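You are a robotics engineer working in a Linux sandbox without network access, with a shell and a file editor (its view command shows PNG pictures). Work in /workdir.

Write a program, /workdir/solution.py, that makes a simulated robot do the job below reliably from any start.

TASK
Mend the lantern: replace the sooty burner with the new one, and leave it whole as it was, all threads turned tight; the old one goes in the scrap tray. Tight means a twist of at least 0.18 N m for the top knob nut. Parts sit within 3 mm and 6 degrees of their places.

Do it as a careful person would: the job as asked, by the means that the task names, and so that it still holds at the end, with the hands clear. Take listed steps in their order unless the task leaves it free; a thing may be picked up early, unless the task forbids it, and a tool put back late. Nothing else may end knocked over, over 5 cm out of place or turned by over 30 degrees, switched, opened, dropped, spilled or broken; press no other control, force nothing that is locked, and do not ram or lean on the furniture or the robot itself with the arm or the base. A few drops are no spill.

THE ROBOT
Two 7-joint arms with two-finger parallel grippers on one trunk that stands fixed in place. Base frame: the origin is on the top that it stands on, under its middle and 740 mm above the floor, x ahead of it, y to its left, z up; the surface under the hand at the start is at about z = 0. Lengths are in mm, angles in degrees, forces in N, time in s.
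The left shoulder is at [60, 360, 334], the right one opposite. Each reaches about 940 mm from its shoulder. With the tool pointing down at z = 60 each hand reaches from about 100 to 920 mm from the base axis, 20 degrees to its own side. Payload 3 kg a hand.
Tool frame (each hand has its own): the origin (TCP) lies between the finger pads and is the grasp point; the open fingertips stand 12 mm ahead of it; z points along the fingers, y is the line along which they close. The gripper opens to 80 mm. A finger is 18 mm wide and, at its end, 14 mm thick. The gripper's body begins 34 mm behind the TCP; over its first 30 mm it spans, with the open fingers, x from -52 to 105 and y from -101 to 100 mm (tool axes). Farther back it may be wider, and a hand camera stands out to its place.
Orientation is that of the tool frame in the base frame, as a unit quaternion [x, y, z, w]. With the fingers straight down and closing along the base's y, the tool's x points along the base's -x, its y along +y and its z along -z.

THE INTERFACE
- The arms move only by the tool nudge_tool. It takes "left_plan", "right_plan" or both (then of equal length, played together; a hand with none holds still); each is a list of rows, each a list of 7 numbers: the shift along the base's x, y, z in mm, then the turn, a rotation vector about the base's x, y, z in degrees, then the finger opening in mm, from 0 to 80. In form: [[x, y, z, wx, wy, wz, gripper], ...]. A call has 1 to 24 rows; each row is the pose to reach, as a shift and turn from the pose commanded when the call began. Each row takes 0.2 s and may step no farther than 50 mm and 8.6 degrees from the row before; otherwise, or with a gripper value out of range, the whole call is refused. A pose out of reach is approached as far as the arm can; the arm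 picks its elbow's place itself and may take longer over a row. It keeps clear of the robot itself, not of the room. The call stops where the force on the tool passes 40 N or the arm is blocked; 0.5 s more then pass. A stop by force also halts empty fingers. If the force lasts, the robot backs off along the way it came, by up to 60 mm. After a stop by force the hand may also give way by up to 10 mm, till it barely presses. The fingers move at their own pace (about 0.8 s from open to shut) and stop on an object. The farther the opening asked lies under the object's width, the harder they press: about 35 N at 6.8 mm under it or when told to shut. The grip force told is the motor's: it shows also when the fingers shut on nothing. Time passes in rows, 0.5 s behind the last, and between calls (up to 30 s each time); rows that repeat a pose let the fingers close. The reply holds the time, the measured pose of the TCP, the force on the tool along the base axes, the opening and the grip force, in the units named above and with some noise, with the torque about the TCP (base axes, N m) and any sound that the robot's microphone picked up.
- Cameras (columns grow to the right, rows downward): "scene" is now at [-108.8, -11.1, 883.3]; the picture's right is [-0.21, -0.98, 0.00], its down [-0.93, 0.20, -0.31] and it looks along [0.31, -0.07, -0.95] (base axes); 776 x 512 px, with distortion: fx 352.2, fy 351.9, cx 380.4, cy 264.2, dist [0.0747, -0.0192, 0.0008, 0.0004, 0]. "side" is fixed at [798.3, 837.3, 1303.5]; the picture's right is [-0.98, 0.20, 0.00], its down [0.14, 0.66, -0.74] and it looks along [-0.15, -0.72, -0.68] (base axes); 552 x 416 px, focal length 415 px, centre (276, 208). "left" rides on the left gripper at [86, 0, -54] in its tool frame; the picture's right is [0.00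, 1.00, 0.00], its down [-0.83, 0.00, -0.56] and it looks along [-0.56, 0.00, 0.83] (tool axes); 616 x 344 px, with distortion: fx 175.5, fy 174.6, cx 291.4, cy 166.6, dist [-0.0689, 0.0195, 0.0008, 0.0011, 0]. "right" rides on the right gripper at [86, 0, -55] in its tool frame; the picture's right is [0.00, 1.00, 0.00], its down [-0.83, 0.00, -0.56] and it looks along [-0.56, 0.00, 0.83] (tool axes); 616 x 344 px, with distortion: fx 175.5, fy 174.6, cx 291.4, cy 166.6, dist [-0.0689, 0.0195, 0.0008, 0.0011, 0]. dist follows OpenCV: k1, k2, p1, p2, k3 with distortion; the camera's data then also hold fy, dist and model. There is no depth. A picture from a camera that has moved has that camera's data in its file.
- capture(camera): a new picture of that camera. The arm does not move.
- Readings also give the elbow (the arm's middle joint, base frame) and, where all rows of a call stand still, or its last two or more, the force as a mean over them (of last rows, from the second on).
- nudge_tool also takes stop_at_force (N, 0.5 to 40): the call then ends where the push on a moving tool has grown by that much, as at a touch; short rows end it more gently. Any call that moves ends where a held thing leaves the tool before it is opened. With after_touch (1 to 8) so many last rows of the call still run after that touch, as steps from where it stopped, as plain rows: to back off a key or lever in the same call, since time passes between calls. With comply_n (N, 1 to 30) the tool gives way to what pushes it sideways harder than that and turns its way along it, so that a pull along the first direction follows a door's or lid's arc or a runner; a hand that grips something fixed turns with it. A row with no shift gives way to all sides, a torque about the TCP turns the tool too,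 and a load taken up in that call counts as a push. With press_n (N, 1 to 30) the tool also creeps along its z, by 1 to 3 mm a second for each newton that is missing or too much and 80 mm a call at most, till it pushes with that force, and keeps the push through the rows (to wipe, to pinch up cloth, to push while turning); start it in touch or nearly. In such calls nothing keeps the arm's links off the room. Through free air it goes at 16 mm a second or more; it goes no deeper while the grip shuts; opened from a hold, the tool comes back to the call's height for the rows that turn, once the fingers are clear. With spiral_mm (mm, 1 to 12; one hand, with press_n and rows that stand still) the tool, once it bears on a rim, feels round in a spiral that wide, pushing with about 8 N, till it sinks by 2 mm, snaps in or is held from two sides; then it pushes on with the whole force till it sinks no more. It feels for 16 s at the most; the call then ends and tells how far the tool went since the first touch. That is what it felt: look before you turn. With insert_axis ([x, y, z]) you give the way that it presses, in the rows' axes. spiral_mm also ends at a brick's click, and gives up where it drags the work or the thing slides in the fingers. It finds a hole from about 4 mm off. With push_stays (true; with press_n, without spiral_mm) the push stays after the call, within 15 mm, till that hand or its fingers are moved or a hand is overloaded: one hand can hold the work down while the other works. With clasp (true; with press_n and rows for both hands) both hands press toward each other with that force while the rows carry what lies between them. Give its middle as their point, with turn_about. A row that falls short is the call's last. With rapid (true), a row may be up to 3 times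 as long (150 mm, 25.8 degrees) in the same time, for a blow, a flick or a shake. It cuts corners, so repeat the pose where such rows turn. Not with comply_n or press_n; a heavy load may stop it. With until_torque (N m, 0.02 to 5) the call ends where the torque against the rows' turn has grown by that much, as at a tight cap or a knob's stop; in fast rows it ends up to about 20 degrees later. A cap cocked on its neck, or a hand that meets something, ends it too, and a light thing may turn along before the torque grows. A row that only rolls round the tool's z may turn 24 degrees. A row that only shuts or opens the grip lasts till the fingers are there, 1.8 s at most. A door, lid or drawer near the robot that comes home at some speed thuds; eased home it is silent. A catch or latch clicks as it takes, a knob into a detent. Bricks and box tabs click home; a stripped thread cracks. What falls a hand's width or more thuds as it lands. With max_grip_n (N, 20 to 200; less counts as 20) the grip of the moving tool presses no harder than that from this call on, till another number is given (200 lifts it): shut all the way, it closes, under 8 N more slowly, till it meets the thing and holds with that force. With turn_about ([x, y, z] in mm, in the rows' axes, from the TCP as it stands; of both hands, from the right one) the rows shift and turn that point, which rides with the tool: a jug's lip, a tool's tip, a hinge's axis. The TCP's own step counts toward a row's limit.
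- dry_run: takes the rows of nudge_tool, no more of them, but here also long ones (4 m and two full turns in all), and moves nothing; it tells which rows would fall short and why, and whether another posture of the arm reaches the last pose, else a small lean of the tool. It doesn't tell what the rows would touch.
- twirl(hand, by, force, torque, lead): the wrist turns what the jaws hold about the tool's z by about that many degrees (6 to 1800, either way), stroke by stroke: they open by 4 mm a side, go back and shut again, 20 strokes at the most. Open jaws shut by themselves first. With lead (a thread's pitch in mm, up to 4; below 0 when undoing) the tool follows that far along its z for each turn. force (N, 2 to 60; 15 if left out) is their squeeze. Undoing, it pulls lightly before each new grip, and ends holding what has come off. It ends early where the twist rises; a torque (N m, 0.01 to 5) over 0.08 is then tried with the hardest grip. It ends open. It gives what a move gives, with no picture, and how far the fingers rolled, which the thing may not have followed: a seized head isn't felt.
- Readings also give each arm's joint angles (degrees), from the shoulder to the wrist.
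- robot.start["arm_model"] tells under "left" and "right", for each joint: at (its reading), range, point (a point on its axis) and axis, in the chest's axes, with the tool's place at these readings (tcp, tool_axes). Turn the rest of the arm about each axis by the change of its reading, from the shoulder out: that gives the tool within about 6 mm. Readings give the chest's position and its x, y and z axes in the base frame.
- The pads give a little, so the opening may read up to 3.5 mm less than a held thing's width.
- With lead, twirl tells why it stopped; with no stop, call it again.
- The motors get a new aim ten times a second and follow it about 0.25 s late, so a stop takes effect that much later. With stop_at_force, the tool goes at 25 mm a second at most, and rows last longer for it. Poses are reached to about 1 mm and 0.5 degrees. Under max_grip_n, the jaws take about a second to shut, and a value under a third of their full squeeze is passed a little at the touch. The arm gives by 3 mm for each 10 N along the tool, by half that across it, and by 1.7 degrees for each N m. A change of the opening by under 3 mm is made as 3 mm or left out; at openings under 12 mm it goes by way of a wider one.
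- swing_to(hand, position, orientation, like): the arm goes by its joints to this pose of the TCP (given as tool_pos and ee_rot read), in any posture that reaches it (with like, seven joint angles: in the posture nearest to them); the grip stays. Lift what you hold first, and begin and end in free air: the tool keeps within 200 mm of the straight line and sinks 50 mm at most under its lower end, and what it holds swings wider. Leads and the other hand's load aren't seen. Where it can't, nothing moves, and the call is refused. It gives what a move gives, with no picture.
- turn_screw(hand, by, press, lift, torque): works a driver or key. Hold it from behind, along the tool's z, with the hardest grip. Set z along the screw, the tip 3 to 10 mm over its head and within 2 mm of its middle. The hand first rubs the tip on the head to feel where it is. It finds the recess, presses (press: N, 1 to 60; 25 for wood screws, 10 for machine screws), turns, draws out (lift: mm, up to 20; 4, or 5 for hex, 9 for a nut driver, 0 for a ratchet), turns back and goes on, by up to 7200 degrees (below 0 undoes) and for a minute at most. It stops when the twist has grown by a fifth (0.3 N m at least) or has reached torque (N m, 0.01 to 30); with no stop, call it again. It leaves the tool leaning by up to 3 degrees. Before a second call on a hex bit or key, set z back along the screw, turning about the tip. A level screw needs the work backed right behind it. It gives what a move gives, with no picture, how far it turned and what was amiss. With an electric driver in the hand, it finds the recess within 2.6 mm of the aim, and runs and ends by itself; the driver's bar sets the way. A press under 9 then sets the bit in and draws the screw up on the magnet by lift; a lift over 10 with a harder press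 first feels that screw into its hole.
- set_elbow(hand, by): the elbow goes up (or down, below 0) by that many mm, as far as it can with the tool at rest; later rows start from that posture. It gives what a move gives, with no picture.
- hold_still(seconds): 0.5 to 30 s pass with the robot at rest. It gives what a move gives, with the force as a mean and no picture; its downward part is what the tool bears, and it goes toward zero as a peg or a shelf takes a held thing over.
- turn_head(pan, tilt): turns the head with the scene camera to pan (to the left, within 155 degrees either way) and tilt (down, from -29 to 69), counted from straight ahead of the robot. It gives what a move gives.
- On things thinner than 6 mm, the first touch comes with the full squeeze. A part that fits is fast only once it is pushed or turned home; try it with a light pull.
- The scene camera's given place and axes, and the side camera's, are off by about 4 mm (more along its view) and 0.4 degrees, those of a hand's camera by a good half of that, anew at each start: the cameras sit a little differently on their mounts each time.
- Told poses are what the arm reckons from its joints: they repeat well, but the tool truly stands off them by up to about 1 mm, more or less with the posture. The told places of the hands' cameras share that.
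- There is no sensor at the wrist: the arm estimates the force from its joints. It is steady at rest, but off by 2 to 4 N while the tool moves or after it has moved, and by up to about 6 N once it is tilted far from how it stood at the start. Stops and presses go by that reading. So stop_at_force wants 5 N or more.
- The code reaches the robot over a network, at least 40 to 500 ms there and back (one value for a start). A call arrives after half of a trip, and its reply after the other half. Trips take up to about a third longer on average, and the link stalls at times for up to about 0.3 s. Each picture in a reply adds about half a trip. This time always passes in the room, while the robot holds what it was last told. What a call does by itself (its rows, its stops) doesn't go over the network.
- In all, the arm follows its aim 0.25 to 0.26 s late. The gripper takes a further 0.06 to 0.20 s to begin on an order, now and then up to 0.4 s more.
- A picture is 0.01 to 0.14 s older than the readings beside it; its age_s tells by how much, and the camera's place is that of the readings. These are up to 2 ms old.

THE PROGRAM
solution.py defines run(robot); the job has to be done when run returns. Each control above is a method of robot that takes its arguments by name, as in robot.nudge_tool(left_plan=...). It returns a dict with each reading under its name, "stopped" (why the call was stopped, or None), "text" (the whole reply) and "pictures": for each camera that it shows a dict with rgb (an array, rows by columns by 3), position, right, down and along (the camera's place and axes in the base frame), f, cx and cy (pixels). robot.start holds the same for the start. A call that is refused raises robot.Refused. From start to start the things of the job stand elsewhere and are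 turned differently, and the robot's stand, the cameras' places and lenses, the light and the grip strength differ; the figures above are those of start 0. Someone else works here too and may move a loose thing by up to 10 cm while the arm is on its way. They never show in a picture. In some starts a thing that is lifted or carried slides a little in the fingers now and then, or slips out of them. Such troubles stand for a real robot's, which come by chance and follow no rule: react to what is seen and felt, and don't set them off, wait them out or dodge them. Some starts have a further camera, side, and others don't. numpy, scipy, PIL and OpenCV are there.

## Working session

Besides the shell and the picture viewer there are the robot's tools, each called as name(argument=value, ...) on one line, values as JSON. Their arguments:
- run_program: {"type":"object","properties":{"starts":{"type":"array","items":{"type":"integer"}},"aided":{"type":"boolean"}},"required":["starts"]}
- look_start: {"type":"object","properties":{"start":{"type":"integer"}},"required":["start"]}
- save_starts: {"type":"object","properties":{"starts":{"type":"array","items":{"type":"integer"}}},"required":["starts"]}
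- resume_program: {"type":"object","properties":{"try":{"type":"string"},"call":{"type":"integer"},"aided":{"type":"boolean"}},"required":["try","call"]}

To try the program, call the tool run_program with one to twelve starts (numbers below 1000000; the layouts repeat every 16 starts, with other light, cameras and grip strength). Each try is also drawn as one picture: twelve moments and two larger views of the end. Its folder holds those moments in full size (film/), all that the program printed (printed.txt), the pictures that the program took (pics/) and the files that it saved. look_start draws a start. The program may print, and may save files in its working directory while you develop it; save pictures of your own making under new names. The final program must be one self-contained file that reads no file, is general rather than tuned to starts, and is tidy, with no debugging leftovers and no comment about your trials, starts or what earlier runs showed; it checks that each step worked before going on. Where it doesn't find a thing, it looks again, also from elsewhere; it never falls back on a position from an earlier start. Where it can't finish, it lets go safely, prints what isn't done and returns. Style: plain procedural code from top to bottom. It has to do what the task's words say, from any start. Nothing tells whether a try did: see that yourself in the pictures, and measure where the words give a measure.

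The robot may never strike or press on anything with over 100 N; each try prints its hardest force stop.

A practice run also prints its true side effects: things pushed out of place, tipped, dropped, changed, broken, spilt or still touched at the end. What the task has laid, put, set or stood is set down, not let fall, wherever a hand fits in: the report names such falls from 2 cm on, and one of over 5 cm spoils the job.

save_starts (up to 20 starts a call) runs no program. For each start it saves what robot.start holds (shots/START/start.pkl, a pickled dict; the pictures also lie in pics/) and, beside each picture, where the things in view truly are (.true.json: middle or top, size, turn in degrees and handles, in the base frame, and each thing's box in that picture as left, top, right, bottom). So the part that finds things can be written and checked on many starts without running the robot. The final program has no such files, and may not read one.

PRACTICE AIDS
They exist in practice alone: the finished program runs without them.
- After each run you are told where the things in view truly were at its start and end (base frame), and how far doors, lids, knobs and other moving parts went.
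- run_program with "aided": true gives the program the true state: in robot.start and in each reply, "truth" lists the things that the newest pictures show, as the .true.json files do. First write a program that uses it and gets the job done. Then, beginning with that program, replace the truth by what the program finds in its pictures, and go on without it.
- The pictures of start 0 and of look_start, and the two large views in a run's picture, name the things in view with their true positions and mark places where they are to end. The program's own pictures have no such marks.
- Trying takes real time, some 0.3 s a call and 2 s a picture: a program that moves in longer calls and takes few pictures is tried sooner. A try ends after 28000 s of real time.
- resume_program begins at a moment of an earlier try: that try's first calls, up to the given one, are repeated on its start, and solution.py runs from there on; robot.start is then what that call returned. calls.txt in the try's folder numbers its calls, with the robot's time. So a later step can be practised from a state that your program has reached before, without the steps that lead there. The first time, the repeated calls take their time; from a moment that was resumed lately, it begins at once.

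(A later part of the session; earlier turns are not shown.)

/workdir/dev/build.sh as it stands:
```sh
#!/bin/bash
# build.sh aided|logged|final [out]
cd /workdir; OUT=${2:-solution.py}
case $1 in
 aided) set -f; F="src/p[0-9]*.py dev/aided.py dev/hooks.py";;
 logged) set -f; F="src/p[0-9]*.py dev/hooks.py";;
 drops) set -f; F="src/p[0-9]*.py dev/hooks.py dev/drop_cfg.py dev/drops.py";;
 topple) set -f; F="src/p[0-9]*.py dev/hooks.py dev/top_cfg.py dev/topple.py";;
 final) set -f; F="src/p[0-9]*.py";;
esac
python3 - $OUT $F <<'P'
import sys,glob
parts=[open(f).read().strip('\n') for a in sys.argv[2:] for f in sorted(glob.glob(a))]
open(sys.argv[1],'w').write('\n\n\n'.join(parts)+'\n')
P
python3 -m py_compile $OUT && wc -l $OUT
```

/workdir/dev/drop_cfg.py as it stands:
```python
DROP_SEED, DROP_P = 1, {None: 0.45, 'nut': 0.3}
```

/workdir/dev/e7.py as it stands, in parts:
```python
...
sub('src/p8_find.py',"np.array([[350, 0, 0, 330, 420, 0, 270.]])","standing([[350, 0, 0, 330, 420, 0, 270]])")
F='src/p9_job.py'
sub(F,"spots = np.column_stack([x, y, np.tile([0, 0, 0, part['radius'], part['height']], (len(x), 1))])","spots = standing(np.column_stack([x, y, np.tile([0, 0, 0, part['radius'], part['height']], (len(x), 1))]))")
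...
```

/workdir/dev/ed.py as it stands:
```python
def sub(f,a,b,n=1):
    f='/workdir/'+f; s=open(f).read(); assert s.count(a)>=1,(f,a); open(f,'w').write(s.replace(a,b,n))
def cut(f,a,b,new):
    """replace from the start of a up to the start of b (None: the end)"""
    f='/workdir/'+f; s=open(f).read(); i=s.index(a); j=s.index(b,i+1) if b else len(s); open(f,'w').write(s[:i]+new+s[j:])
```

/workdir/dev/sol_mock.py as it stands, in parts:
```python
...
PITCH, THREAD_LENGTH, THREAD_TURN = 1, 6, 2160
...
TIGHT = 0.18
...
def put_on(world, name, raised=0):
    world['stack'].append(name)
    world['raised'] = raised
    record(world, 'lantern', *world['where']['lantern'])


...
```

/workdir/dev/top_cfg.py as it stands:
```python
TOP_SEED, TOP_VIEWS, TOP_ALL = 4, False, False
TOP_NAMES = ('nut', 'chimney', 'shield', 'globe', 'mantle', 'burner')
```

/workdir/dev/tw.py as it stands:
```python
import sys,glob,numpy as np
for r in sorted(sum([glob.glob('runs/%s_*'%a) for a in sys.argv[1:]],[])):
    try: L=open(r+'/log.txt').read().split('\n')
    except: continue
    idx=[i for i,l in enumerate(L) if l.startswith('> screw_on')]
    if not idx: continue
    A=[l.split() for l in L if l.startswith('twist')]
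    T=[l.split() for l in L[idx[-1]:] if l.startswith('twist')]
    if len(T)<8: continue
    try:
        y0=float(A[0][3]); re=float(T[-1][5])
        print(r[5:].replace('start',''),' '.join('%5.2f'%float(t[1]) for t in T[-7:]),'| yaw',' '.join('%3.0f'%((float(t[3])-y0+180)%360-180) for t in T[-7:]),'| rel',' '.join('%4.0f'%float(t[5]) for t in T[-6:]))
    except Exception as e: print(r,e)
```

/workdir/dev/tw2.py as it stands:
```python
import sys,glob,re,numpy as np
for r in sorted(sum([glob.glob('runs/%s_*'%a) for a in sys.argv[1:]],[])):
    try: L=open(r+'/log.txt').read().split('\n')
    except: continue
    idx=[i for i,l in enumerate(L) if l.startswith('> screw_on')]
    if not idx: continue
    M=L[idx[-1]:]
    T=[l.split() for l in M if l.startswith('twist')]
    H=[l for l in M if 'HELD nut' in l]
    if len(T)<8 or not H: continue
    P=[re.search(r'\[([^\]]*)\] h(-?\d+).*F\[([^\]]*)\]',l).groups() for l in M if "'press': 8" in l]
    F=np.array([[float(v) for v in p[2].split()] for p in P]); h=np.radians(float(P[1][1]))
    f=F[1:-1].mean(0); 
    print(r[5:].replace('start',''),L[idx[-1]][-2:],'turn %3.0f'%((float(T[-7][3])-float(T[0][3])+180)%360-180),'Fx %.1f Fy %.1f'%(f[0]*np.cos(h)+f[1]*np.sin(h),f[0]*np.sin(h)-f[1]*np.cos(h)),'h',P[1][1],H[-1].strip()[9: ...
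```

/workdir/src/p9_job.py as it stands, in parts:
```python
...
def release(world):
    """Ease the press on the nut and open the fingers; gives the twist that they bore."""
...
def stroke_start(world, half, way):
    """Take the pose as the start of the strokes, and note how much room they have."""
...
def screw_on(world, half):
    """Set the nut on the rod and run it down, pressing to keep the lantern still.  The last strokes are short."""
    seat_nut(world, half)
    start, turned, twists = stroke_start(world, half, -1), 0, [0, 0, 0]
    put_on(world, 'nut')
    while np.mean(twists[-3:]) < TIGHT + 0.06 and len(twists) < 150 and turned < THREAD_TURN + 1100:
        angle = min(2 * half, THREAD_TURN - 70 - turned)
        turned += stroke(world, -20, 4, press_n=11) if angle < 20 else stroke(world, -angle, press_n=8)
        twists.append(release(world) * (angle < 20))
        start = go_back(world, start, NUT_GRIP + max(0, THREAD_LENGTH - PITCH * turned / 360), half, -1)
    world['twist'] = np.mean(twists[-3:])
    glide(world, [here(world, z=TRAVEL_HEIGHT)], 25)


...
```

```bash
cd /workdir; sed -i "s/if \"'press': 8\" in l\]/if \"'press'\" in l][:-6]/" dev/tw2.py; python3 dev/tw2.py 034 035 036 039 | cut -c1-110; sed -n 440,475p runs/034_start101/log.txt | cut -c1-150
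```

```text
    SIGHT left lantern reach 18  ok 0.71 [  81.9 -147.4    0. ] [0. 0.] err [ 1.5 -0.2  0. ] T 0
  #389 t781 nudge l n1 [  81.9 -148.5  244.4] h87 t-0 g28.1 F[ 0  1 -1] Tz0.10 q[  1  44  93 129 -49  65  29]  
  #390 t782 nudge l n2 [  82.2 -148.5  220.5] h87 t-0 g28.1 F[0 1 0] Tz0.08 q[  3  44  89 130 -51  62  30]  
  #391 t783 nudge l n1 [  86.5 -149.1  220.5] h87 t-0 g28.1 F[ 1  0 -1] Tz0.09 q[  3  44  89 130 -51  62  29]  
  #392 t785 nudge l n8 [  85.7 -149.4  215.7] h87 t-0 g28.1 F[ 1 -1 -1] Tz0.23 q[  4  44  88 130 -52  61  30]  ['touch']
  #393 t787 nudge l n6 [  82.1 -147.7  215.7] h87 t-0 g27.8 F[1 2 4] Tz0.03 q[  4  43  89 130 -51  61  30]  
  #394 t789 nudge l n6 [  82.6 -149.   215.5] h87 t-0 g27.8 F[3 3 5] Tz-0.06 q[  4  43  88 130 -51  61  30]  
  #395 t791 nudge l n6 [  81.8 -148.   215.1] h87 t-0 g27.8 F[2 1 4] Tz0.11 q[  4  43  89 130 -51  61  30]  
  #396 t793 nudge l n6 [  83.1 -147.2  215.5] h87 t-0 g27.8 F[3 2 6] Tz0.21 q[  3  43  89 130 -51  61  30]  
  #397 t795 nudge l n6 [  82.2 -149.2  213.8] h87 t-0 g27.8 F[ 0 -1 -1] Tz0.25 q[  4  43  88 130 -51  61  30]  
  #398 t796 nudge l n1 [  82.2 -149.2  213.8] h87 t-0 g27.8 F[-1 -1 -1] Tz0.23 q[  4  43  88 130 -51  61  30]  
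  #399 t799 nudge l n9 [  82.3 -148.6  213.5] h-87 t0 g27.8 F[1 6 8] Tz0.29 q[   5   65   94  128  -68   78 -135] {'press_n': 8} 
  #400 t801 nudge l n2 [  82.5 -149.2  212.5] h-87 t0 g40.0 F[2 0 0] Tz0.24 q[   5   65   94  128  -68   77 -135]  
twist 0.05 tank -58.0 rel 93.0
  #401 t803 nudge l n9 [  82.  -149.3  212.4] h88 t0 g40.0 F[ 1  0 -1] Tz0.10 q[  5  36  86 131 -46  56  27]  
  #402 t807 nudge l n9 [  82.5 -148.8  212.2] h-87 t-0 g27.8 F[0 4 8] Tz0.05 q[   5   62   93  128  -66   75 -136] {'press_n': 8} 
  #403 t809 nudge l n2 [  82.3 -150.   211. ] h-87 t-0 g40.0 F[ 0 -1  0] Tz0.12 q[   5   62   92  128  -66   75 -136]  
twist -0.07 tank -58.0 rel -93.0
  #404 t811 nudge l n9 [  82.5 -149.6  212.2] h87 t-0 g40.0 F[ 1 -1  0] Tz0.09 q[  5  31  85 131 -41  53  23]  
  #405 t815 nudge l n9 [  82.  -149.3  212.1] h-87 t-0 g27.8 F[1 5 9] Tz0.02 q[   5   60   92  128  -64   73 -137] {'press_n': 8} 
  #406 t816 nudge l n2 [  82. -149.  212.] h-87 t-0 g40.0 F[0 0 0] Tz0.07 q[   5   60   92  128  -64   73 -137]  
twist -0.05 tank -59.0 rel 80.0
  #407 t819 nudge l n9 [  82.9 -149.8  212.5] h88 t0 g40.0 F[0 0 0] Tz0.12 q[  6  27  83 132 -36  51  20]  
  #408 t822 nudge l n9 [  83.7 -149.3  212.2] h-87 t-0 g28.1 F[0 2 1] Tz0.23 q[   5   60   92  128  -65   74 -137]  
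      TRUTH lantern globe [  80. -149.  110.] -> [  84. -148.  111.] tilt 1 yaw -62.0
      TRUTH heat shield [  81. -147.  154.] -> [  83. -151.  154.] tilt 1 yaw -102.0
  #409 t824 nudge l n2 [  82.8 -149.3  212.2] h-87 t-0 g40.0 F[1 0 0] Tz0.19 q[   5   60   92  128  -65   74 -137]  
      TRUTH gauze mantle [  80. -148.  117.] -> [  84. -148.  117.] tilt 0 yaw -78.0
      TRUTH slotted chimney [  80. -148.  161.] -> [  84. -148.  161.] tilt 0 yaw -61.0
twist 0.04 tank -61.0 rel -108.0
  #410 t826 nudge l n9 [  82.2 -149.4  212.5] h88 t0 g40.0 F[ 1  0 -2] Tz-0.02 q[  6  28  84 132 -37  51  21]  
  #411 t829 nudge l n9 [  82.8 -150.   211.5] h-87 t0 g27.8 F[ 2 -3 -2] Tz0.00 q[   5   61   92  128  -65   74 -137]  
      TRUTH hire lantern tank [  81. -149.   99.] -> [  83. -153.   99.] tilt 0 yaw -66.0
      TRUTH burner [  80. -148.   88.] -> [  82. -152.   87.] tilt 0 yaw 32.0
      TRUTH slotted chimney [  84. -148.  161.] -> [  81. -152.  161.] tilt 0 yaw -67.0
      TRUTH lantern shade [  81. -148.  175.] -> [  81. -152.  175.] tilt 0 yaw -51.0Traceback (most recent call last):
  File "/workdir/dev/tw2.py", line 12, in <module>
    F=np.array([[float(v) for v in p[2].split()] for p in P]); h=np.radians(float(P[1][1]))
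                                                                                  ~^^^
IndexError: list index out of range
```

```bash
cd /workdir/dev; cat > e1.py <<'E'
from ed import *
f='src/p9_job.py'
sub(f,"""    start, turned, twists = stroke_start(world, half, -1), 0, [0, 0, 0]
    put_on(world, 'nut')
    while np.mean(twists[-3:]) < TIGHT + 0.06 and len(twists) < 150 and turned < THREAD_TURN + 1100:
""","""    start, turned, twists = stroke_start(world, half, -1), 0, [0, 0]
    put_on(world, 'nut')
    while world['twist'] < TIGHT + 0.06 and len(twists) < 150 and turned < THREAD_TURN + 1100:
""")
sub(f,"""        twists.append(release(world) * (angle < 20))
""","""        twists.append(release(world) * (angle < 20))
        world['twist'] = max(np.mean(twists[-3:]), np.mean(twists[-2:]) - 0.05)  # single readings are noisy
""")
sub(f,"""    world['twist'] = np.mean(twists[-3:])
""","")
E
python3 e1.py; cd ..; grep -n "twist" src/*.py
```

```text
src/p9_job.py:466:    """Ease the press on the nut and open the fingers; gives the twist that they bore."""
src/p9_job.py:560:    start, turned, twists = stroke_start(world, half, -1), 0, [0, 0]
src/p9_job.py:562:    while world['twist'] < TIGHT + 0.06 and len(twists) < 150 and turned < THREAD_TURN + 1100:
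src/p9_job.py:565:        twists.append(release(world) * (angle < 20))
src/p9_job.py:566:        world['twist'] = max(np.mean(twists[-3:]), np.mean(twists[-2:]) - 0.05)  # single readings are noisy
src/p9_job.py:581:             'twist': 0, 'stuck': False, 'failed': {}, 'doubt': dict.fromkeys(SIDE, 0)}
src/p9_job.py:674:        if world['stack'] == WHOLE and world['twist'] >= TIGHT:
src/p9_job.py:707:    left += [] if world['twist'] >= TIGHT or 'sooty burner' in world['stack'] else ['the nut is not tight']
```

```bash
cd /workdir; dev/build.sh logged
```

```text
2103 solution.py
```

run_program(starts=[524,525,526,527,528,529,530,531,532,533,534,535], aided=true)

```text
start 524: the program ran to its end; ended at 772 s after 412 calls; force stops 0; side effects: none; picture: runs/040_start524/film.png
truly, at the start (base frame, mm): hire lantern tank middle [139.0, -105.0, 99.0], turned -160.0 degrees; burner middle [261.0, -476.0, 21.0], turned -50.0 degrees; gauze mantle middle [140.0, -105.0, 117.0], turned -160.0 degrees; lantern globe middle [140.0, -105.0, 110.0], turned -160.0 degrees; lantern shade middle [140.0, -105.0, 175.0], turned -160.0 degrees; top knob nut middle [140.0, -105.0, 200.0], turned -160.0 degrees; sooty burner middle [140.0, -105.0, 87.0], turned -160.0 degrees; scrap tray top [233.0, 216.0, 4.0], turned -87.0 degrees; lantern leaflet middle [418.0, -105.0, 133.0], turned -97.0 degrees; teal t-shirt middle [621.0, -566.0, 37.0], its own corners (two of the hem, then the upper outer ends) [[542.0, -570.0, 6.0], [614.0, -562.0, 6.0], [670.0, -664.0, 6.0], [566.0, -489.0, 6.0]], the middle of its top edge [705.0, -588.0, 10.0], 21% lying open
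truly, at the end (base frame, mm): hire lantern tank middle [139.0, -105.0, 99.0], turned -160.0 degrees; gauze mantle middle [140.0, -104.0, 117.0], turned -166.0 degrees; lantern globe middle [141.0, -105.0, 110.0], turned 95.0 degrees; lantern shade middle [140.0, -105.0, 175.0], turned -157.0 degrees; top knob nut middle [140.0, -105.0, 200.0], turned -53.0 degrees; sooty burner middle [242.0, 218.0, 16.0], turned 179.0 degrees; scrap tray top [233.0, 216.0, 4.0], turned -87.0 degrees; lantern leaflet middle [418.0, -105.0, 133.0], turned -97.0 degrees
cpu 37 The lantern is mended. twist 0.28

start 525: the program ran to its end; ended at 938 s after 540 calls; force stops 0; side effects: none; picture: runs/040_start525/film.png
truly, at the start (base frame, mm): hire lantern tank middle [129.0, 128.0, 99.0], turned -147.0 degrees; burner middle [164.0, -265.0, 21.0], turned 90.0 degrees; lantern globe middle [129.0, 128.0, 110.0], turned -147.0 degrees; lantern shade middle [129.0, 128.0, 175.0], turned -147.0 degrees; top knob nut middle [129.0, 128.0, 200.0], turned -147.0 degrees; sooty burner middle [129.0, 128.0, 87.0], turned -147.0 degrees; scrap tray top [263.0, 412.0, 4.0], turned -72.0 degrees; lantern leaflet middle [444.0, 84.0, 133.0], turned -81.0 degrees; scrap tray middle [263.0, 412.0, 15.0], turned -72.0 degrees
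truly, at the end (base frame, mm): hire lantern tank middle [129.0, 129.0, 99.0], turned -148.0 degrees; burner middle [129.0, 129.0, 87.0], turned 50.0 degrees; lantern globe middle [131.0, 129.0, 110.0], turned 173.0 degrees; heat shield middle [130.0, 129.0, 153.0], turned 29.0 degrees; lantern shade middle [130.0, 129.0, 175.0], turned -8.0 degrees; top knob nut middle [130.0, 129.0, 200.0], turned 54.0 degrees; sooty burner middle [268.0, 413.0, 16.0], turned -101.0 degrees; scrap tray top [263.0, 412.0, 4.0], turned -72.0 degrees; lantern leaflet middle [444.0, 84.0, 133.0], turned -81.0 degrees; scrap tray middle [263.0, 412.0, 15.0], turned -72.0 degrees
cpu 74 Dropped('globe') | Dropped('mantle') | Missed('shield') | The lantern is mended. twist 0.31

start 526: the program ran to its end; ended at 1468 s after 707 calls; force stops 0; side effects: none; picture: runs/040_start526/film.png
truly, at the start (base frame, mm): hire lantern tank middle [108.0, -140.0, 99.0], turned -83.0 degrees; burner middle [229.0, -538.0, 12.0], turned -37.0 degrees; gauze mantle middle [108.0, -140.0, 117.0], turned -83.0 degrees; lantern globe middle [108.0, -140.0, 110.0], turned -83.0 degrees; lantern shade middle [108.0, -140.0, 175.0], turned -83.0 degrees; top knob nut middle [108.0, -140.0, 200.0], turned -83.0 degrees; sooty burner middle [108.0, -140.0, 87.0], turned -83.0 degrees; scrap tray top [161.0, 189.0, 4.0], turned -71.0 degrees; spare part stand middle [189.0, -435.0, 11.0], turned -89.0 degrees; lantern leaflet middle [390.0, -90.0, 133.0], turned -99.0 degrees; teal t-shirt middle [571.0, -566.0, 37.0], its own corners (two of the hem, then the upper outer ends) [[492.0, -570.0, 6.0], [564.0, -562.0, 6.0], [620.0, -664.0, 6.0], [516.0, -489.0, 6.0]],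 the middle of its top edge [655.0, -588.0, 10.0], 21% lying open; washing basket middle [568.0, -575.0, 40.0], turned -90.0 degrees
truly, at the end (base frame, mm): hire lantern tank middle [107.0, -140.0, 99.0], turned -81.0 degrees; burner middle [107.0, -141.0, 87.0], turned -1.0 degrees; gauze mantle middle [108.0, -139.0, 117.0], turned -79.0 degrees; lantern globe middle [108.0, -140.0, 110.0], turned -134.0 degrees; lantern shade middle [107.0, -140.0, 175.0], turned -165.0 degrees; top knob nut middle [-109.0, -225.0, 11.0], turned -108.0 degrees; sooty burner middle [167.0, 189.0, 16.0], turned -132.0 degrees; scrap tray top [161.0, 189.0, 4.0], turned -71.0 degrees; lantern leaflet middle [390.0, -90.0, 133.0], turned -99.0 degrees; scrap tray middle [161.0, 189.0, 15.0], turned -71.0 degrees
cpu 227 Dropped('nut') | Dropped('nut') | Blocked('the left') | Blocked('the left') | Blocked('the left') | Blocked('the right') | Stopped: the nut is nowhere to be seen | Not done: the nut is not on the lantern; the nut is not tight twist 0.0

start 527: the program ran to its end; ended at 1025 s after 480 calls; force stops 0; side effects: none; picture: runs/040_start527/film.png
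truly, at the start (base frame, mm): hire lantern tank middle [27.0, -142.0, 99.0], turned -93.0 degrees; burner middle [146.0, -481.0, 19.0], turned 69.0 degrees; gauze mantle middle [27.0, -141.0, 117.0], turned -93.0 degrees; lantern globe middle [27.0, -141.0, 110.0], turned -93.0 degrees; lantern shade middle [27.0, -141.0, 175.0], turned -93.0 degrees; top knob nut middle [27.0, -141.0, 200.0], turned -93.0 degrees; sooty burner middle [27.0, -141.0, 87.0], turned -93.0 degrees; scrap tray top [225.0, 196.0, 4.0], turned -70.0 degrees; lantern leaflet middle [372.0, -171.0, 133.0], turned -80.0 degrees; spare part stand middle [192.0, -521.0, 11.0], turned -111.0 degrees
truly, at the end (base frame, mm): hire lantern tank middle [25.0, -143.0, 99.0], turned -100.0 degrees; gauze mantle middle [24.0, -142.0, 117.0], turned -91.0 degrees; lantern globe middle [25.0, -142.0, 110.0], turned -100.0 degrees; lantern shade middle [25.0, -142.0, 175.0], turned -90.0 degrees; top knob nut middle [25.0, -142.0, 200.0], turned 7.0 degrees; sooty burner middle [238.0, 189.0, 16.0], turned -99.0 degrees; scrap tray top [225.0, 196.0, 4.0], turned -70.0 degrees; lantern leaflet middle [372.0, -171.0, 133.0], turned -80.0 degrees
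cpu 53 The lantern is mended. twist 0.27

start 528: the program ran to its end; ended at 1046 s after 599 calls; force stops 0; side effects: none; picture: runs/040_start528/film.png
truly, at the start (base frame, mm): hire lantern tank middle [92.0, -191.0, 99.0], turned -157.0 degrees; burner middle [127.0, -545.0, 18.0], turned -15.0 degrees; lantern globe middle [93.0, -190.0, 110.0], turned -157.0 degrees; lantern shade middle [93.0, -190.0, 175.0], turned -157.0 degrees; top knob nut middle [93.0, -190.0, 200.0], turned -157.0 degrees; sooty burner middle [93.0, -190.0, 87.0], turned -157.0 degrees; scrap tray top [184.0, 220.0, 4.0], turned -54.0 degrees; lantern leaflet middle [328.0, -175.0, 133.0], turned -98.0 degrees; spare part stand middle [171.0, -493.0, 11.0], turned -103.0 degrees; teal t-shirt middle [571.0, -566.0, 37.0], its own corners (two of the hem, then the upper outer ends) [[492.0, -570.0, 6.0], [564.0, -562.0, 6.0], [620.0, -664.0, 6.0], [516.0, -489.0, 6.0]], the middle of its top edge [655.0, -588.0, 10.0], 21% lying open; washing basket middle [568.0, -575.0, 40.0], turned -90.0 degrees
truly, at the end (base frame, mm): hire lantern tank middle [92.0, -193.0, 99.0], turned -162.0 degrees; lantern shade middle [92.0, -192.0, 175.0], turned -162.0 degrees; top knob nut middle [92.0, -193.0, 200.0], turned -25.0 degrees; sooty burner middle [195.0, 209.0, 16.0], turned 54.0 degrees; scrap tray top [184.0, 220.0, 4.0], turned -54.0 degrees; lantern leaflet middle [328.0, -175.0, 133.0], turned -98.0 degrees; spare part stand middle [171.0, -490.0, 11.0], turned -103.0 degrees
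cpu 55 The lantern is mended. twist 0.3

start 529: the program ran to its end; ended at 860 s after 446 calls; force stops 0; side effects: none; picture: runs/040_start529/film.png
truly, at the start (base frame, mm): hire lantern tank middle [164.0, -171.0, 99.0], turned -125.0 degrees; burner middle [195.0, -345.0, 21.0], turned -171.0 degrees; lantern globe middle [165.0, -170.0, 110.0], turned -125.0 degrees; lantern shade middle [165.0, -170.0, 175.0], turned -125.0 degrees; top knob nut middle [165.0, -170.0, 200.0], turned -125.0 degrees; sooty burner middle [165.0, -170.0, 87.0], turned -125.0 degrees; scrap tray top [229.0, 334.0, 4.0], turned -98.0 degrees; lantern leaflet middle [440.0, 58.0, 133.0], turned -82.0 degrees; teal t-shirt middle [621.0, -416.0, 37.0], its own corners (two of the hem, then the upper outer ends) [[542.0, -420.0, 6.0], [614.0, -412.0, 6.0], [670.0, -514.0, 6.0], [566.0, -339.0, 6.0]], the middle of its top edge [705.0, -438.0, 10.0], 21% lying open; spare part stand middle [230.0, -383.0, 11.0], turned -115.0 degrees; washing basket middle [618.0, -425.0, 40.0], turned -90.0 degrees
truly, at the end (base frame, mm): hire lantern tank middle [159.0, -174.0, 99.0], turned -118.0 degrees; burner middle [159.0, -174.0, 87.0], turned -142.0 degrees; lantern shade middle [159.0, -174.0, 175.0], turned -106.0 degrees; top knob nut middle [160.0, -174.0, 200.0], turned -118.0 degrees; sooty burner middle [237.0, 334.0, 16.0], turned -97.0 degrees; scrap tray top [229.0, 334.0, 4.0], turned -98.0 degrees; spare part stand middle [230.0, -383.0, 11.0], turned -115.0 degrees; lantern leaflet middle [440.0, 58.0, 133.0], turned -82.0 degrees
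cpu 47 The lantern is mended. twist 0.26

start 530: the program ran to its end; ended at 1113 s after 525 calls; force stops 0; side effects: none; picture: runs/040_start530/film.png
truly, at the start (base frame, mm): hire lantern tank middle [127.0, -193.0, 99.0], turned -62.0 degrees; burner middle [193.0, -412.0, 18.0], turned -150.0 degrees; lantern globe middle [126.0, -192.0, 110.0], turned -62.0 degrees; lantern shade middle [126.0, -192.0, 175.0], turned -62.0 degrees; top knob nut middle [126.0, -192.0, 200.0], turned -62.0 degrees; sooty burner middle [126.0, -192.0, 87.0], turned -62.0 degrees; scrap tray top [250.0, 214.0, 4.0], turned -114.0 degrees; lantern leaflet middle [425.0, -141.0, 133.0], turned -87.0 degrees; spare part stand middle [208.0, -480.0, 11.0], turned -110.0 degrees
truly, at the end (base frame, mm): hire lantern tank middle [129.0, -197.0, 99.0], turned -68.0 degrees; lantern shade middle [128.0, -197.0, 175.0], turned -79.0 degrees; top knob nut middle [128.0, -196.0, 200.0], turned 47.0 degrees; sooty burner middle [259.0, 210.0, 16.0], turned -85.0 degrees; scrap tray top [250.0, 214.0, 4.0], turned -114.0 degrees; lantern leaflet middle [425.0, -141.0, 133.0], turned -87.0 degrees; spare part stand middle [207.0, -480.0, 11.0], turned -110.0 degrees
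cpu 47 The lantern is mended. twist 0.24

start 531: the program ran to its end; ended at 820 s after 472 calls; force stops 0; side effects: none; picture: runs/040_start531/film.png
truly, at the start (base frame, mm): hire lantern tank middle [105.0, -157.0, 99.0], turned -67.0 degrees; burner middle [219.0, -375.0, 21.0], turned 61.0 degrees; lantern shade middle [105.0, -156.0, 175.0], turned -67.0 degrees; top knob nut middle [105.0, -156.0, 200.0], turned -67.0 degrees; scrap tray top [244.0, 222.0, 4.0], turned -79.0 degrees; lantern leaflet middle [459.0, -136.0, 133.0], turned -86.0 degrees; teal t-shirt middle [621.0, -516.0, 37.0], its own corners (two of the hem, then the upper outer ends) [[542.0, -520.0, 6.0], [614.0, -512.0, 6.0], [670.0, -614.0, 6.0], [566.0, -439.0, 6.0]], the middle of its top edge [705.0, -538.0, 10.0], 21% lying open; spare part stand middle [212.0, -427.0, 11.0], turned -73.0 degrees; washing basket middle [618.0, -525.0, 40.0], turned -90.0 degrees
truly, at the end (base frame, mm): hire lantern tank middle [109.0, -161.0, 99.0], turned -79.0 degrees; lantern shade middle [110.0, -160.0, 175.0], turned -91.0 degrees; top knob nut middle [109.0, -160.0, 200.0], turned 32.0 degrees; sooty burner middle [252.0, 223.0, 16.0], turned -49.0 degrees; scrap tray top [244.0, 222.0, 4.0], turned -79.0 degrees; lantern leaflet middle [459.0, -136.0, 133.0], turned -86.0 degrees; spare part stand middle [212.0, -427.0, 11.0], turned -73.0 degrees
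cpu 56 Dropped('shield') | The lantern is mended. twist 0.27

start 532: the program ran to its end; ended at 537 s after 236 calls; force stops 0; side effects: none; picture: runs/040_start532/film.png
truly, at the start (base frame, mm): hire lantern tank middle [83.0, -134.0, 99.0], turned -77.0 degrees; burner middle [247.0, -391.0, 21.0], turned 113.0 degrees; lantern shade middle [83.0, -133.0, 175.0], turned -77.0 degrees; top knob nut middle [83.0, -133.0, 200.0], turned -77.0 degrees; scrap tray top [230.0, 352.0, 4.0], turned -126.0 degrees; teal t-shirt middle [621.0, -416.0, 37.0], its own corners (two of the hem, then the upper outer ends) [[542.0, -420.0, 6.0], [614.0, -412.0, 6.0], [670.0, -514.0, 6.0], [566.0, -339.0, 6.0]], the middle of its top edge [705.0, -438.0, 10.0], 21% lying open; washing basket middle [618.0, -425.0, 40.0], turned -90.0 degrees; lantern leaflet middle [345.0, -25.0, 133.0], turned -86.0 degrees
truly, at the end (base frame, mm): hire lantern tank middle [80.0, -135.0, 99.0], turned -70.0 degrees; burner middle [80.0, 100.0, 12.0], turned 153.0 degrees; gauze mantle middle [459.0, 261.0, 18.0], turned -116.0 degrees; lantern globe middle [42.0, 179.0, 35.0], turned -155.0 degrees; heat shield middle [420.0, 321.0, 9.0], turned 7.0 degrees; slotted chimney middle [141.0, 141.0, 12.0], turned -159.0 degrees; lantern shade middle [561.0, -120.0, 15.0], turned 37.0 degrees; top knob nut middle [182.0, 20.0, 11.0], turned 61.0 degrees; sooty burner middle [239.0, 352.0, 16.0], turned -51.0 degrees; scrap tray top [230.0, 352.0, 4.0], turned -126.0 degrees
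cpu 81 Blocked('the left') | Blocked('the left') | Blocked('the left') | Blocked('the left') | Blocked('the right') | Blocked('the right') | Blocked('the left') | Blocked('the left') | Blocked('the right') | Blocked('the right') | Blocked('the left') | Blocked('the left') | Blocked('the right') | Blocked('the right') | Blocked('the lef twist 0

start 533: the program ran to its end; ended at 921 s after 474 calls; force stops 0; side effects: none; picture: runs/040_start533/film.png
truly, at the start (base frame, mm): hire lantern tank middle [81.0, -149.0, 99.0], turned -59.0 degrees; burner middle [245.0, -383.0, 21.0], turned -30.0 degrees; lantern globe middle [80.0, -148.0, 110.0], turned -59.0 degrees; lantern shade middle [80.0, -148.0, 175.0], turned -59.0 degrees; top knob nut middle [80.0, -148.0, 200.0], turned -59.0 degrees; sooty burner middle [80.0, -148.0, 87.0], turned -59.0 degrees; scrap tray top [209.0, 228.0, 4.0], turned -110.0 degrees; lantern leaflet middle [370.0, -116.0, 133.0], turned -77.0 degrees; spare part stand middle [240.0, -420.0, 11.0], turned -86.0 degrees
truly, at the end (base frame, mm): hire lantern tank middle [81.0, -150.0, 99.0], turned -61.0 degrees; burner middle [81.0, -149.0, 87.0], turned 39.0 degrees; lantern globe middle [82.0, -149.0, 110.0], turned -60.0 degrees; lantern shade middle [82.0, -150.0, 175.0], turned -61.0 degrees; top knob nut middle [81.0, -149.0, 200.0], turned -6.0 degrees; sooty burner middle [226.0, 223.0, 16.0], turned -55.0 degrees; scrap tray top [209.0, 228.0, 4.0], turned -110.0 degrees; lantern leaflet middle [370.0, -116.0, 133.0], turned -77.0 degrees
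cpu 51 The lantern is mended. twist 0.33

start 534: the program ran to its end; ended at 1205 s after 616 calls; force stops 2, the hardest at 85 N; side effects: none; picture: runs/040_start534/film.png
truly, at the start (base frame, mm): hire lantern tank middle [82.0, -199.0, 99.0], turned -91.0 degrees; burner middle [248.0, -355.0, 21.0], turned 147.0 degrees; gauze mantle middle [82.0, -198.0, 117.0], turned -91.0 degrees; lantern globe middle [82.0, -198.0, 110.0], turned -91.0 degrees; lantern shade middle [82.0, -198.0, 175.0], turned -91.0 degrees; top knob nut middle [82.0, -198.0, 200.0], turned -91.0 degrees; sooty burner middle [82.0, -198.0, 87.0], turned -91.0 degrees; scrap tray top [257.0, 272.0, 4.0], turned -104.0 degrees; teal t-shirt middle [621.0, -466.0, 37.0], its own corners (two of the hem, then the upper outer ends) [[542.0, -470.0, 6.0], [614.0, -462.0, 6.0], [670.0, -564.0, 6.0], [566.0, -389.0, 6.0]], the middle of its top edge [705.0, -488.0, 10.0], 21% lying open; washing basket middle [618.0, -475.0, 40.0], turned -90.0 degrees; lantern leaflet middle [409.0, -74.0, 133.0], turned -99.0 degrees
truly, at the end (base frame, mm): hire lantern tank middle [191.0, -115.0, 99.0], turned -168.0 degrees; gauze mantle middle [192.0, -114.0, 117.0], turned 180.0 degrees; lantern globe middle [190.0, -115.0, 110.0], turned -168.0 degrees; lantern shade middle [191.0, -115.0, 175.0], turned 96.0 degrees; top knob nut middle [191.0, -115.0, 206.0], turned -42.0 degrees; sooty burner middle [264.0, 271.0, 16.0], turned -134.0 degrees; scrap tray top [257.0, 272.0, 4.0], turned -104.0 degrees; lantern leaflet middle [420.0, -79.0, 133.0], turned -96.0 degrees; spare part stand middle [213.0, -399.0, 11.0], turned -85.0 degrees
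cpu 79 Dropped('chimney') | Dropped('shield') | Missed('rod') | Missed('chimney') | Missed('rod') | Stopped: the lantern is nowhere to be seen | Not done: the nut is not on the lantern; the nut is not tight twist 0

start 535: the program ran to its end; ended at 870 s after 429 calls; force stops 0; side effects: none; picture: runs/040_start535/film.png
truly, at the start (base frame, mm): hire lantern tank middle [204.0, 44.0, 99.0], turned -130.0 degrees; burner middle [175.0, -282.0, 12.0], turned 107.0 degrees; gauze mantle middle [205.0, 44.0, 117.0], turned -130.0 degrees; lantern globe middle [205.0, 44.0, 110.0], turned -130.0 degrees; lantern shade middle [205.0, 44.0, 175.0], turned -130.0 degrees; top knob nut middle [205.0, 44.0, 200.0], turned -130.0 degrees; sooty burner middle [205.0, 44.0, 87.0], turned -130.0 degrees; scrap tray top [240.0, 319.0, 4.0], turned -90.0 degrees; lantern leaflet middle [454.0, 15.0, 133.0], turned -79.0 degrees; scrap tray middle [240.0, 319.0, 15.0], turned -90.0 degrees
truly, at the end (base frame, mm): hire lantern tank middle [206.0, 44.0, 99.0], turned -123.0 degrees; burner middle [207.0, 44.0, 87.0], turned 45.0 degrees; heat shield middle [207.0, 45.0, 153.0], turned -133.0 degrees; slotted chimney middle [206.0, 44.0, 160.0], turned -119.0 degrees; lantern shade middle [207.0, 45.0, 175.0], turned -93.0 degrees; top knob nut middle [206.0, 45.0, 200.0], turned -134.0 degrees; sooty burner middle [247.0, 320.0, 16.0], turned -32.0 degrees; scrap tray top [240.0, 319.0, 4.0], turned -90.0 degrees; lantern leaflet middle [454.0, 15.0, 133.0], turned -79.0 degrees; scrap tray middle [240.0, 319.0, 15.0], turned -90.0 degrees
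cpu 46 The lantern is mended. twist 0.26
```

```bash
cd /workdir; python3 dev/tw.py 040; grep -n "SETBACK\|^> \|Stopped" runs/040_start534/log.txt | tail -42 | tr '\n' ';' | cut -c1-1500
```

```text
040_524 -0.04 -0.01  0.07 -0.04  0.00  0.31  0.35 | yaw   0   0   0   0   0   0   0 | rel  158  179 -161 -133 -113 -107
040_525  0.00  0.00 -0.14  0.06  0.10  0.24  0.48 | yaw   5   5   4   4   4   3  -1 | rel   73   88  108  128  145  158
040_527 -0.03 -0.06  0.02  0.11  0.17  0.36  0.28 | yaw   1   1   1   1   0   0  -7 | rel  174 -166 -146 -128 -115 -107
040_528  0.08 -0.04  0.13  0.10  0.34  0.14  0.43 | yaw   0   0   0  -1  -4  -4  -5 | rel -179 -159 -152 -139 -139 -137
040_529  0.00 -0.01  0.08 -0.05  0.19  0.35  0.25 | yaw  10  10  10  10  10   9   7 | rel  -85  -66  -46  -26   -8    0
040_530 -0.03  0.01 -0.05  0.04  0.26  0.21  0.26 | yaw   0   0   0   0  -2  -2  -6 | rel  167 -172 -153 -135 -125 -115
040_531 -0.15 -0.04  0.08  0.25  0.09  0.25  0.39 | yaw  -4  -4  -5  -7  -8 -11 -12 | rel -161 -143 -126 -122 -117 -111
040_533  0.00  0.05  0.01  0.18  0.28  0.25  0.46 | yaw   0   0   0   0   0  -1  -2 | rel -118  -98  -78  -69  -59  -55
040_535  0.01  0.06  0.07  0.12  0.21  0.28  0.29 | yaw  10  10  10  10  10   6   6 | rel  -52  -32  -12   -2    9   11
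262:SETBACK Dropped('chimney');263:> take chimney;271:> park chimney;280:> take shield;288:> park shield;297:> take globe;305:> park globe;314:> take mantle;322:> park mantle;331:> take sooty burner;341:> scrap sooty burner;353:> take burner;363:> thread burner;376:> take mantle;386:> thread mantle;399:> take globe;409:> thread globe;420:> take shield;430:> thread shield;434:> find_loose shield;436:SETBACK Dropped('shield');437:> inspect shield;446:> take shield;459:> thread shield;478:SETBACK Missed('rod');479:> thread shield;495:> take chimney;504:SETBACK Missed('chimney');505:> take chimney;518:> thread chimney;531:> take shade;542:> thread shade;563:> take nut;573:> screw_on 18;574:> seat_nut 18;682:SETBACK Missed('rod');683:> screw_on 18;684:> seat_nut 18;693:> search lantern 200 False;752:Stopped: the lantern is nowhere to be seen;753:> let_go_safely;754:> park nut;
```

```bash
cd /workdir; grep -n "SETBACK\|^> \|Stopped" runs/040_start532/log.txt | head -50 | tr '\n' ';' | cut -c1-1500; echo; echo; grep -n "SETBACK\|^> \|Stopped" runs/040_start526/log.txt | tail -42 | tr '\n' ';' | cut -c1-1500
```

```text
1:> survey;5:> rest right;8:> rest left;11:> rest left;19:> relay burner;20:> pick_anyhow burner;32:> park burner;42:> reserve;43:> rest right;47:> unscrew 87;119:> park nut;130:> take shade;138:> park shade;139:SETBACK Blocked('the left arm found no clear way');140:> park shade;141:SETBACK Blocked('the left arm found no clear way');142:> park shade;143:SETBACK Blocked('the left arm found no clear way');144:> park shade;156:> rest left;160:> take chimney;172:> park chimney;181:> take shield;189:> park shield;202:> take globe;211:> park globe;220:> rest right;225:> take mantle;235:> park mantle;247:> take sooty burner;258:> scrap sooty burner;271:> relay burner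;272:> pick_anyhow burner;273:SETBACK Blocked('the left arm found no clear way');274:> relay burner;275:> pick_anyhow burner;276:> rest left;280:SETBACK Blocked('the right arm found no clear way');281:> relay burner;282:> pick_anyhow burner;283:SETBACK Blocked('the right arm found no clear way');284:> relay burner;285:> pick_anyhow burner;286:> rest right;287:SETBACK Blocked('the left arm found no clear way');288:> relay burner;289:> pick_anyhow burner;290:SETBACK Blocked('the left arm found no clear way');291:> relay burner;292:> pick_anyhow burner;


514:> park nut;523:> rest right;527:> take nut;528:SETBACK Blocked('the left arm found no clear way');529:> relay nut;530:> pick_anyhow nut;531:> rest left;543:> park nut;552:> rest right;556:> take nut;561:SETBACK Blocked('the left arm found no clear way');562:> relay nut;563:> pick_anyhow nut;564:> rest left;580:> park nut;589:> rest right;593:> take nut;594:SETBACK Blocked('the left arm found no clear way');595:> relay nut;596:> pick_anyhow nut;597:> rest left;609:> park nut;618:> take nut;628:> screw_on 87;629:> seat_nut 87;631:SETBACK Blocked('the right arm found no clear way');632:> park nut;641:> relay nut;642:> pick_anyhow nut;653:> park nut;662:> rest right;666:> take nut;680:> screw_on 87;681:> seat_nut 87;732:> find_loose nut;735:> search nut 300 True;741:> rest left;745:> rest left;751:> rest right;759:> rest left;772:Stopped: the nut is nowhere to be seen;773:> let_go_safely;
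```

```bash
cd /workdir; L=runs/040_start534/log.txt; sed -n 542,600p $L | cut -c1-175; echo ...; sed -n 655,692p $L | grep -v "TRUTH \(gauze\|lantern\|heat\|slot\|burner\)" | cut -c1-200
```

```text
> thread shade
  #481 t929 nudge l n17 [ 169.9 -166.6  247.6] h-160 t30 g36.6 F[ 1  0 -1] Tz-0.12 q[ 35   7  36 127  33  53  69]  
    HELD shade [ -0.5  -0.2 -32.5] 0.92 err [0.3 0.1 0.3]
    SIGHT left lantern reach 18  ok 0.37 [  79.7 -199.     0. ] [0. 0.] err [ 0.7 -1.   0. ] T 0
  #483 t931 nudge l n4 [  80.7 -198.6  247.5] h-160 t30 g36.5 F[ 1  0 -2] Tz-0.06 q[ 41   9  41 126  34  46  78]  
  #484 t932 nudge l n1 [  80.6 -199.1  235.3] h-160 t30 g36.5 F[2 1 1] Tz0.03 q[ 42  10  41 127  33  45  78]  
  #485 t936 nudge l n10 [  80.5 -198.7  216. ] h-160 t30 g36.5 F[ 1 -1  0] Tz-0.10 q[ 42  13  40 128  33  42  77]  
  #486 t937 nudge l n4 [  80.6 -199.   199.5] h-160 t30 g36.5 F[1 0 4] Tz-0.08 q[ 43  15  40 128  32  40  76]  
  #487 t938 nudge l n7 [  80.7 -199.   199.4] h-161 t30 g36.5 F[0 0 3] Tz-0.11 q[ 43  15  40 128  32  40  76]  ['touch']
  #488 t956 nudge l n2 [  80.9 -199.3  200.8] h-159 t30 g36.3 F[3 1 4] Tz-0.05 q[ 43  14  40 128  33  38  76] {'press': 5, 'spira': 1.5} ['the left tool went since the first t
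      TRUTH lantern globe [  81. -199.  110.] -> [  77. -198.  110.] tilt 0 yaw -90.0
  #489 t957 nudge l n1 [  80.7 -198.3  198.2] h-160 t30 g36.6 F[2 0 2] Tz0.02 q[ 43  15  40 128  33  39  76]  ['touch']
  #490 t958 nudge l n7 [  80.7 -198.1  198.5] h-160 t30 g36.6 F[2 0 1] Tz-0.02 q[ 43  14  40 128  33  39  76]  ['touch']
  #491 t976 nudge l n2 [  80.2 -197.9  198.1] h-161 t30 g36.6 F[3 1 5] Tz-0.15 q[ 43  14  40 128  33  39  75] {'press': 5, 'spira': 1.5} ['the left tool went since the first t
  #492 t977 nudge l n7 [  80.2 -197.9  198.1] h-160 t30 g36.6 F[ 3 -1  2] Tz-0.21 q[ 43  14  40 128  33  39  76]  ['touch']
  #493 t985 nudge l n2 [  79.6 -198.3  197.6] h-160 t30 g36.6 F[ 1 -1 -1] Tz0.01 q[ 44  15  40 128  33  39  77] {'press': 5, 'spira': 1.5} ['the left tool went since the first
  #494 t987 nudge l n7 [  79.7 -198.3  196.7] h-159 t30 g36.6 F[ 1 -1  2] Tz-0.10 q[ 44  15  40 128  33  38  77]  ['touch']
  #495 t1004 nudge l n2 [  79.7 -198.3  194. ] h-159 t29 g36.6 F[ 5 -3  5] Tz-0.13 q[ 44  14  40 129  34  36  76] {'press': 5, 'spira': 1.5} ['the left tool went since the fir
  #496 t1006 nudge l n1 [  80.8 -198.9  193.3] h-158 t29 g62.7 F[-1 -1  0] Tz-0.14 q[ 44  15  40 129  34  36  76]  
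      TRUTH lantern globe [  77. -198.  110.] -> [  81. -200.  110.] tilt 0 yaw -92.0
  #497 t1008 nudge l n3 [  77.  -197.   245.8] h-160 t30 g62.7 F[ 0 -1 -1] Tz-0.15 q[ 42   8  40 127  34  46  78]  
> take nut
  #499 t1012 nudge l n9 [ 254.8 -100.5  157.3] h169 t0 g53.9 F[-1 -1  2] Tz-0.03 q[ 36  10  30 136  -9  36  63]  
  #500 t1016 nudge l n2 [ 255.3 -100.6   70.2] h170 t0 g53.9 F[-1  0  2] Tz-0.02 q[ 42  23  23 135 -22  26  72] {'stop_': 12} 
    SIGHT left nut reach 18  ok 0.72 [ 259.2 -100.7    0. ] [0. 0.] err [ 0.2 -0.7 -0.5] T 0
  #502 t1017 nudge l n1 [256.4 -99.6  70.8] h170 t0 g53.9 F[-1  0  1] Tz-0.06 q[ 42  23  23 135 -22  26  72]  
  #503 t1019 nudge l n1 [ 256.2 -100.1   43.4] h169 t0 g53.9 F[-1  1  2] Tz-0.04 q[ 44  27  20 134 -25  23  74] {'stop_': 12} 
  #504 t1020 nudge l n1 [256.8 -99.8  39. ] h170 t0 g53.9 F[ 0 -1  2] Tz-0.02 q[ 44  28  19 134 -25  23  75]  
  #505 t1022 nudge l n5 [256.8 -99.5  15.5] h170 t0 g53.9 F[0 0 2] Tz-0.03 q[ 46  31  17 133 -28  20  76]  
  #506 t1023 nudge l n1 [256.7 -99.6  15.5] h170 t0 g28.3 F[0 0 2] Tz-0.02 q[ 46  31  17 133 -28  20  76]  
  #507 t1024 nudge l n3 [256.5 -99.5  55.7] h170 t0 g28.3 F[-1  0 -1] Tz-0.05 q[ 43  25  21 135 -23  24  73]  
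> screw_on 18
> seat_nut 18
  #509 t1029 nudge l n17 [  76.8 -198.8  242. ] h92 t0 g28.3 F[1 0 1] Tz-0.12 q[ 46  11  43 122 -11  50   8]  
    HELD nut [  0.1  -2.  -15. ] 0.72 err [-0.2  0.1  0.3]
    SIGHT left lantern reach 18  ok 0.67 [  79.2 -200.8    0. ] [0. 0.] err [-0.8 -0.8  0. ] T 0
  #511 t1031 nudge l n1 [  76.4 -198.   242.5] h92 t0 g28.3 F[1 0 0] Tz-0.10 q[ 46  11  43 122 -11  50   8]  
  #512 t1032 nudge l n2 [  76.2 -198.   215.6] h92 t0 g28.3 F[0 0 2] Tz-0.09 q[ 47  14  42 123 -14  47  11]  
  #513 t1033 nudge l n1 [  80.8 -197.4  215.5] h92 t0 g28.3 F[-1  0  1] Tz-0.14 q[ 47  14  42 124 -14  47  10]  
  #514 t1035 nudge l n8 [  80.  -197.6  211.7] h92 t0 g28.3 F[-2  0  1] Tz-0.02 q[ 47  14  42 124 -14  47  11]  ['touch']
  #515 t1037 nudge l n6 [  79.3 -199.9  213.7] h93 t0 g28.3 F[-1  1 10] Tz-0.08 q[ 47  14  42 123 -13  47  10]  
  #516 t1038 nudge l n6 [  79.4 -200.1  213.7] h93 t0 g28.3 F[-1  3  9] Tz-0.06 q[ 47  14  42 123 -13  47  10]  
  #517 t1040 nudge l n6 [  78.7 -199.7  213.6] h93 t-0 g28.3 F[0 0 9] Tz-0.08 q[ 47  14  42 124 -13  47  10]  
  #518 t1042 nudge l n6 [  79.9 -198.5  212. ] h93 t-0 g28.3 F[-1  0  8] Tz-0.06 q[ 47  14  42 124 -13  46  10]  
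  #519 t1044 nudge l n6 [  79.9 -201.3  213.5] h93 t0 g28.3 F[-1  3 10] Tz-0.10 q[ 47  15  42 123 -13  47  10]  
  #520 t1046 nudge l n6 [  79.1 -198.4  211.6] h93 t0 g28.3 F[0 2 6] Tz-0.03 q[ 47  14  42 124 -13  46  10]  
  #521 t1048 nudge l n6 [  80.3 -200.2  213.6] h93 t0 g28.3 F[-2  5 13] Tz-0.09 q[ 47  14  42 123 -13  47  10]  
  #522 t1050 nudge l n6 [  78.1 -200.5  213.6] h93 t-0 g28.3 F[ 0  2 10] Tz-0.01 q[ 47  14  42 123 -13  47  10]  
  #523 t1052 nudge l n6 [  79.6 -197.7  211.7] h93 t0 g28.3 F[-1  0  6] Tz-0.01 q[ 47  14  42 124 -13  46  10]  
  #524 t1054 nudge l n6 [  80.3 -201.4  213.7] h93 t0 g28.3 F[ 0  4 10] Tz-0.01 q[ 47  15  42 123 -13  47  10]  
  #525 t1056 nudge l n6 [  78.1 -199.1  213.6] h93 t0 g28.3 F[ 1  2 12] Tz-0.09 q[ 47  14  42 124 -13  47  10]  
  #526 t1058 nudge l n6 [  81.1 -199.1  213.6] h93 t0 g28.3 F[-2  3 10] Tz-0.16 q[ 47  14  42 123 -13  47  10]  
  #527 t1060 nudge l n6 [  78.5 -201.6  213.9] h93 t-0 g28.3 F[1 2 9] Tz-0.08 q[ 47  14  42 123 -13  47  10]  
  #528 t1062 nudge l n6 [  79.5 -197.3  213.7] h93 t-0 g28.3 F[-1  3 11] Tz-0.07 q[ 47  14  42 124 -13  46  10]  
  #529 t1064 nudge l n6 [  80.7 -200.8  212.1] h93 t-0 g28.3 F[0 3 8] Tz0.00 q[ 47  14  42 123 -14  47  10]  
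      TRUTH burner [  81. -198.   87.] -> [  81. -202.   87.] tilt 0 yaw -146.0
  #530 t1066 nudge l n6 [  77.7 -200.   214. ] h93 t-0 g28.3 F[ 1  1 10] Tz0.00 q[ 47  14  42 123 -13  47  10]  
  #531 t1068 nudge l n6 [  80.8 -197.5  213.9] h93 t-0 g28.3 F[ 0  1 10] Tz0.01 q[ 47  14  42 124 -13  46  10]  
  #532 t1070 nudge l n6 [  79.6 -202.5  213.6] h93 t0 g28.3 F[-1  3 11] Tz-0.07 q[ 47  15  42 123 -14  47  10]  
...
  #560 t1124 nudge l n6 [  80.1 -197.9  212.9] h93 t0 g28.3 F[-4  1  9] Tz-0.04 q[ 47  14  42 124 -13  46  10]  
  #561 t1126 nudge l n6 [  77.7 -203.3  213.4] h93 t0 g28.3 F[-3  4 10] Tz-0.11 q[ 48  15  42 122 -14  47  11]  
  #562 t1128 nudge l n6 [  77.7 -196.   212.6] h93 t-0 g28.3 F[-3 -1  6] Tz-0.03 q[ 47  14  42 124 -13  46  10]  
  #563 t1130 nudge l n6 [  80.7 -201.9  213.7] h93 t0 g28.3 F[-5  4 10] Tz0.02 q[ 47  15  42 123 -13  47  10]  
  #564 t1132 nudge l n6 [  76.1 -200.1  212.6] h93 t-0 g28.3 F[-2  2  7] Tz0.03 q[ 48  14  42 123 -14  47  11]  
  #565 t1134 nudge l n3 [  76.3 -199.5  244.5] h93 t0 g28.3 F[  0   1 -10] Tz-0.12 q[ 46  11  43 122 -10  51   8]  
      TRUTH hire lantern tank [  75. -200.  100.] -> [  74. -201.  132.] tilt 2 yaw -85.0
SETBACK Missed('rod')
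> screw_on 18
> seat_nut 18
  #567 t1135 nudge l n1 [  79.7 -201.3  244.6] h93 t0 g28.3 F[ -1  -1 -10] Tz-0.03 q[ 46  11  43 122 -10  51   8]  
    HELD nut [  0.1  -1.  -15. ] 0.67 err [-0.1  0.6  1.3]
    SIGHT left lantern reach 18  NO 0.17 true [  76.9 -202.     0. ] T 1
    SIGHT left lantern reach 140  NO 0.17 true [  76.9 -202.     0. ] T 1
```

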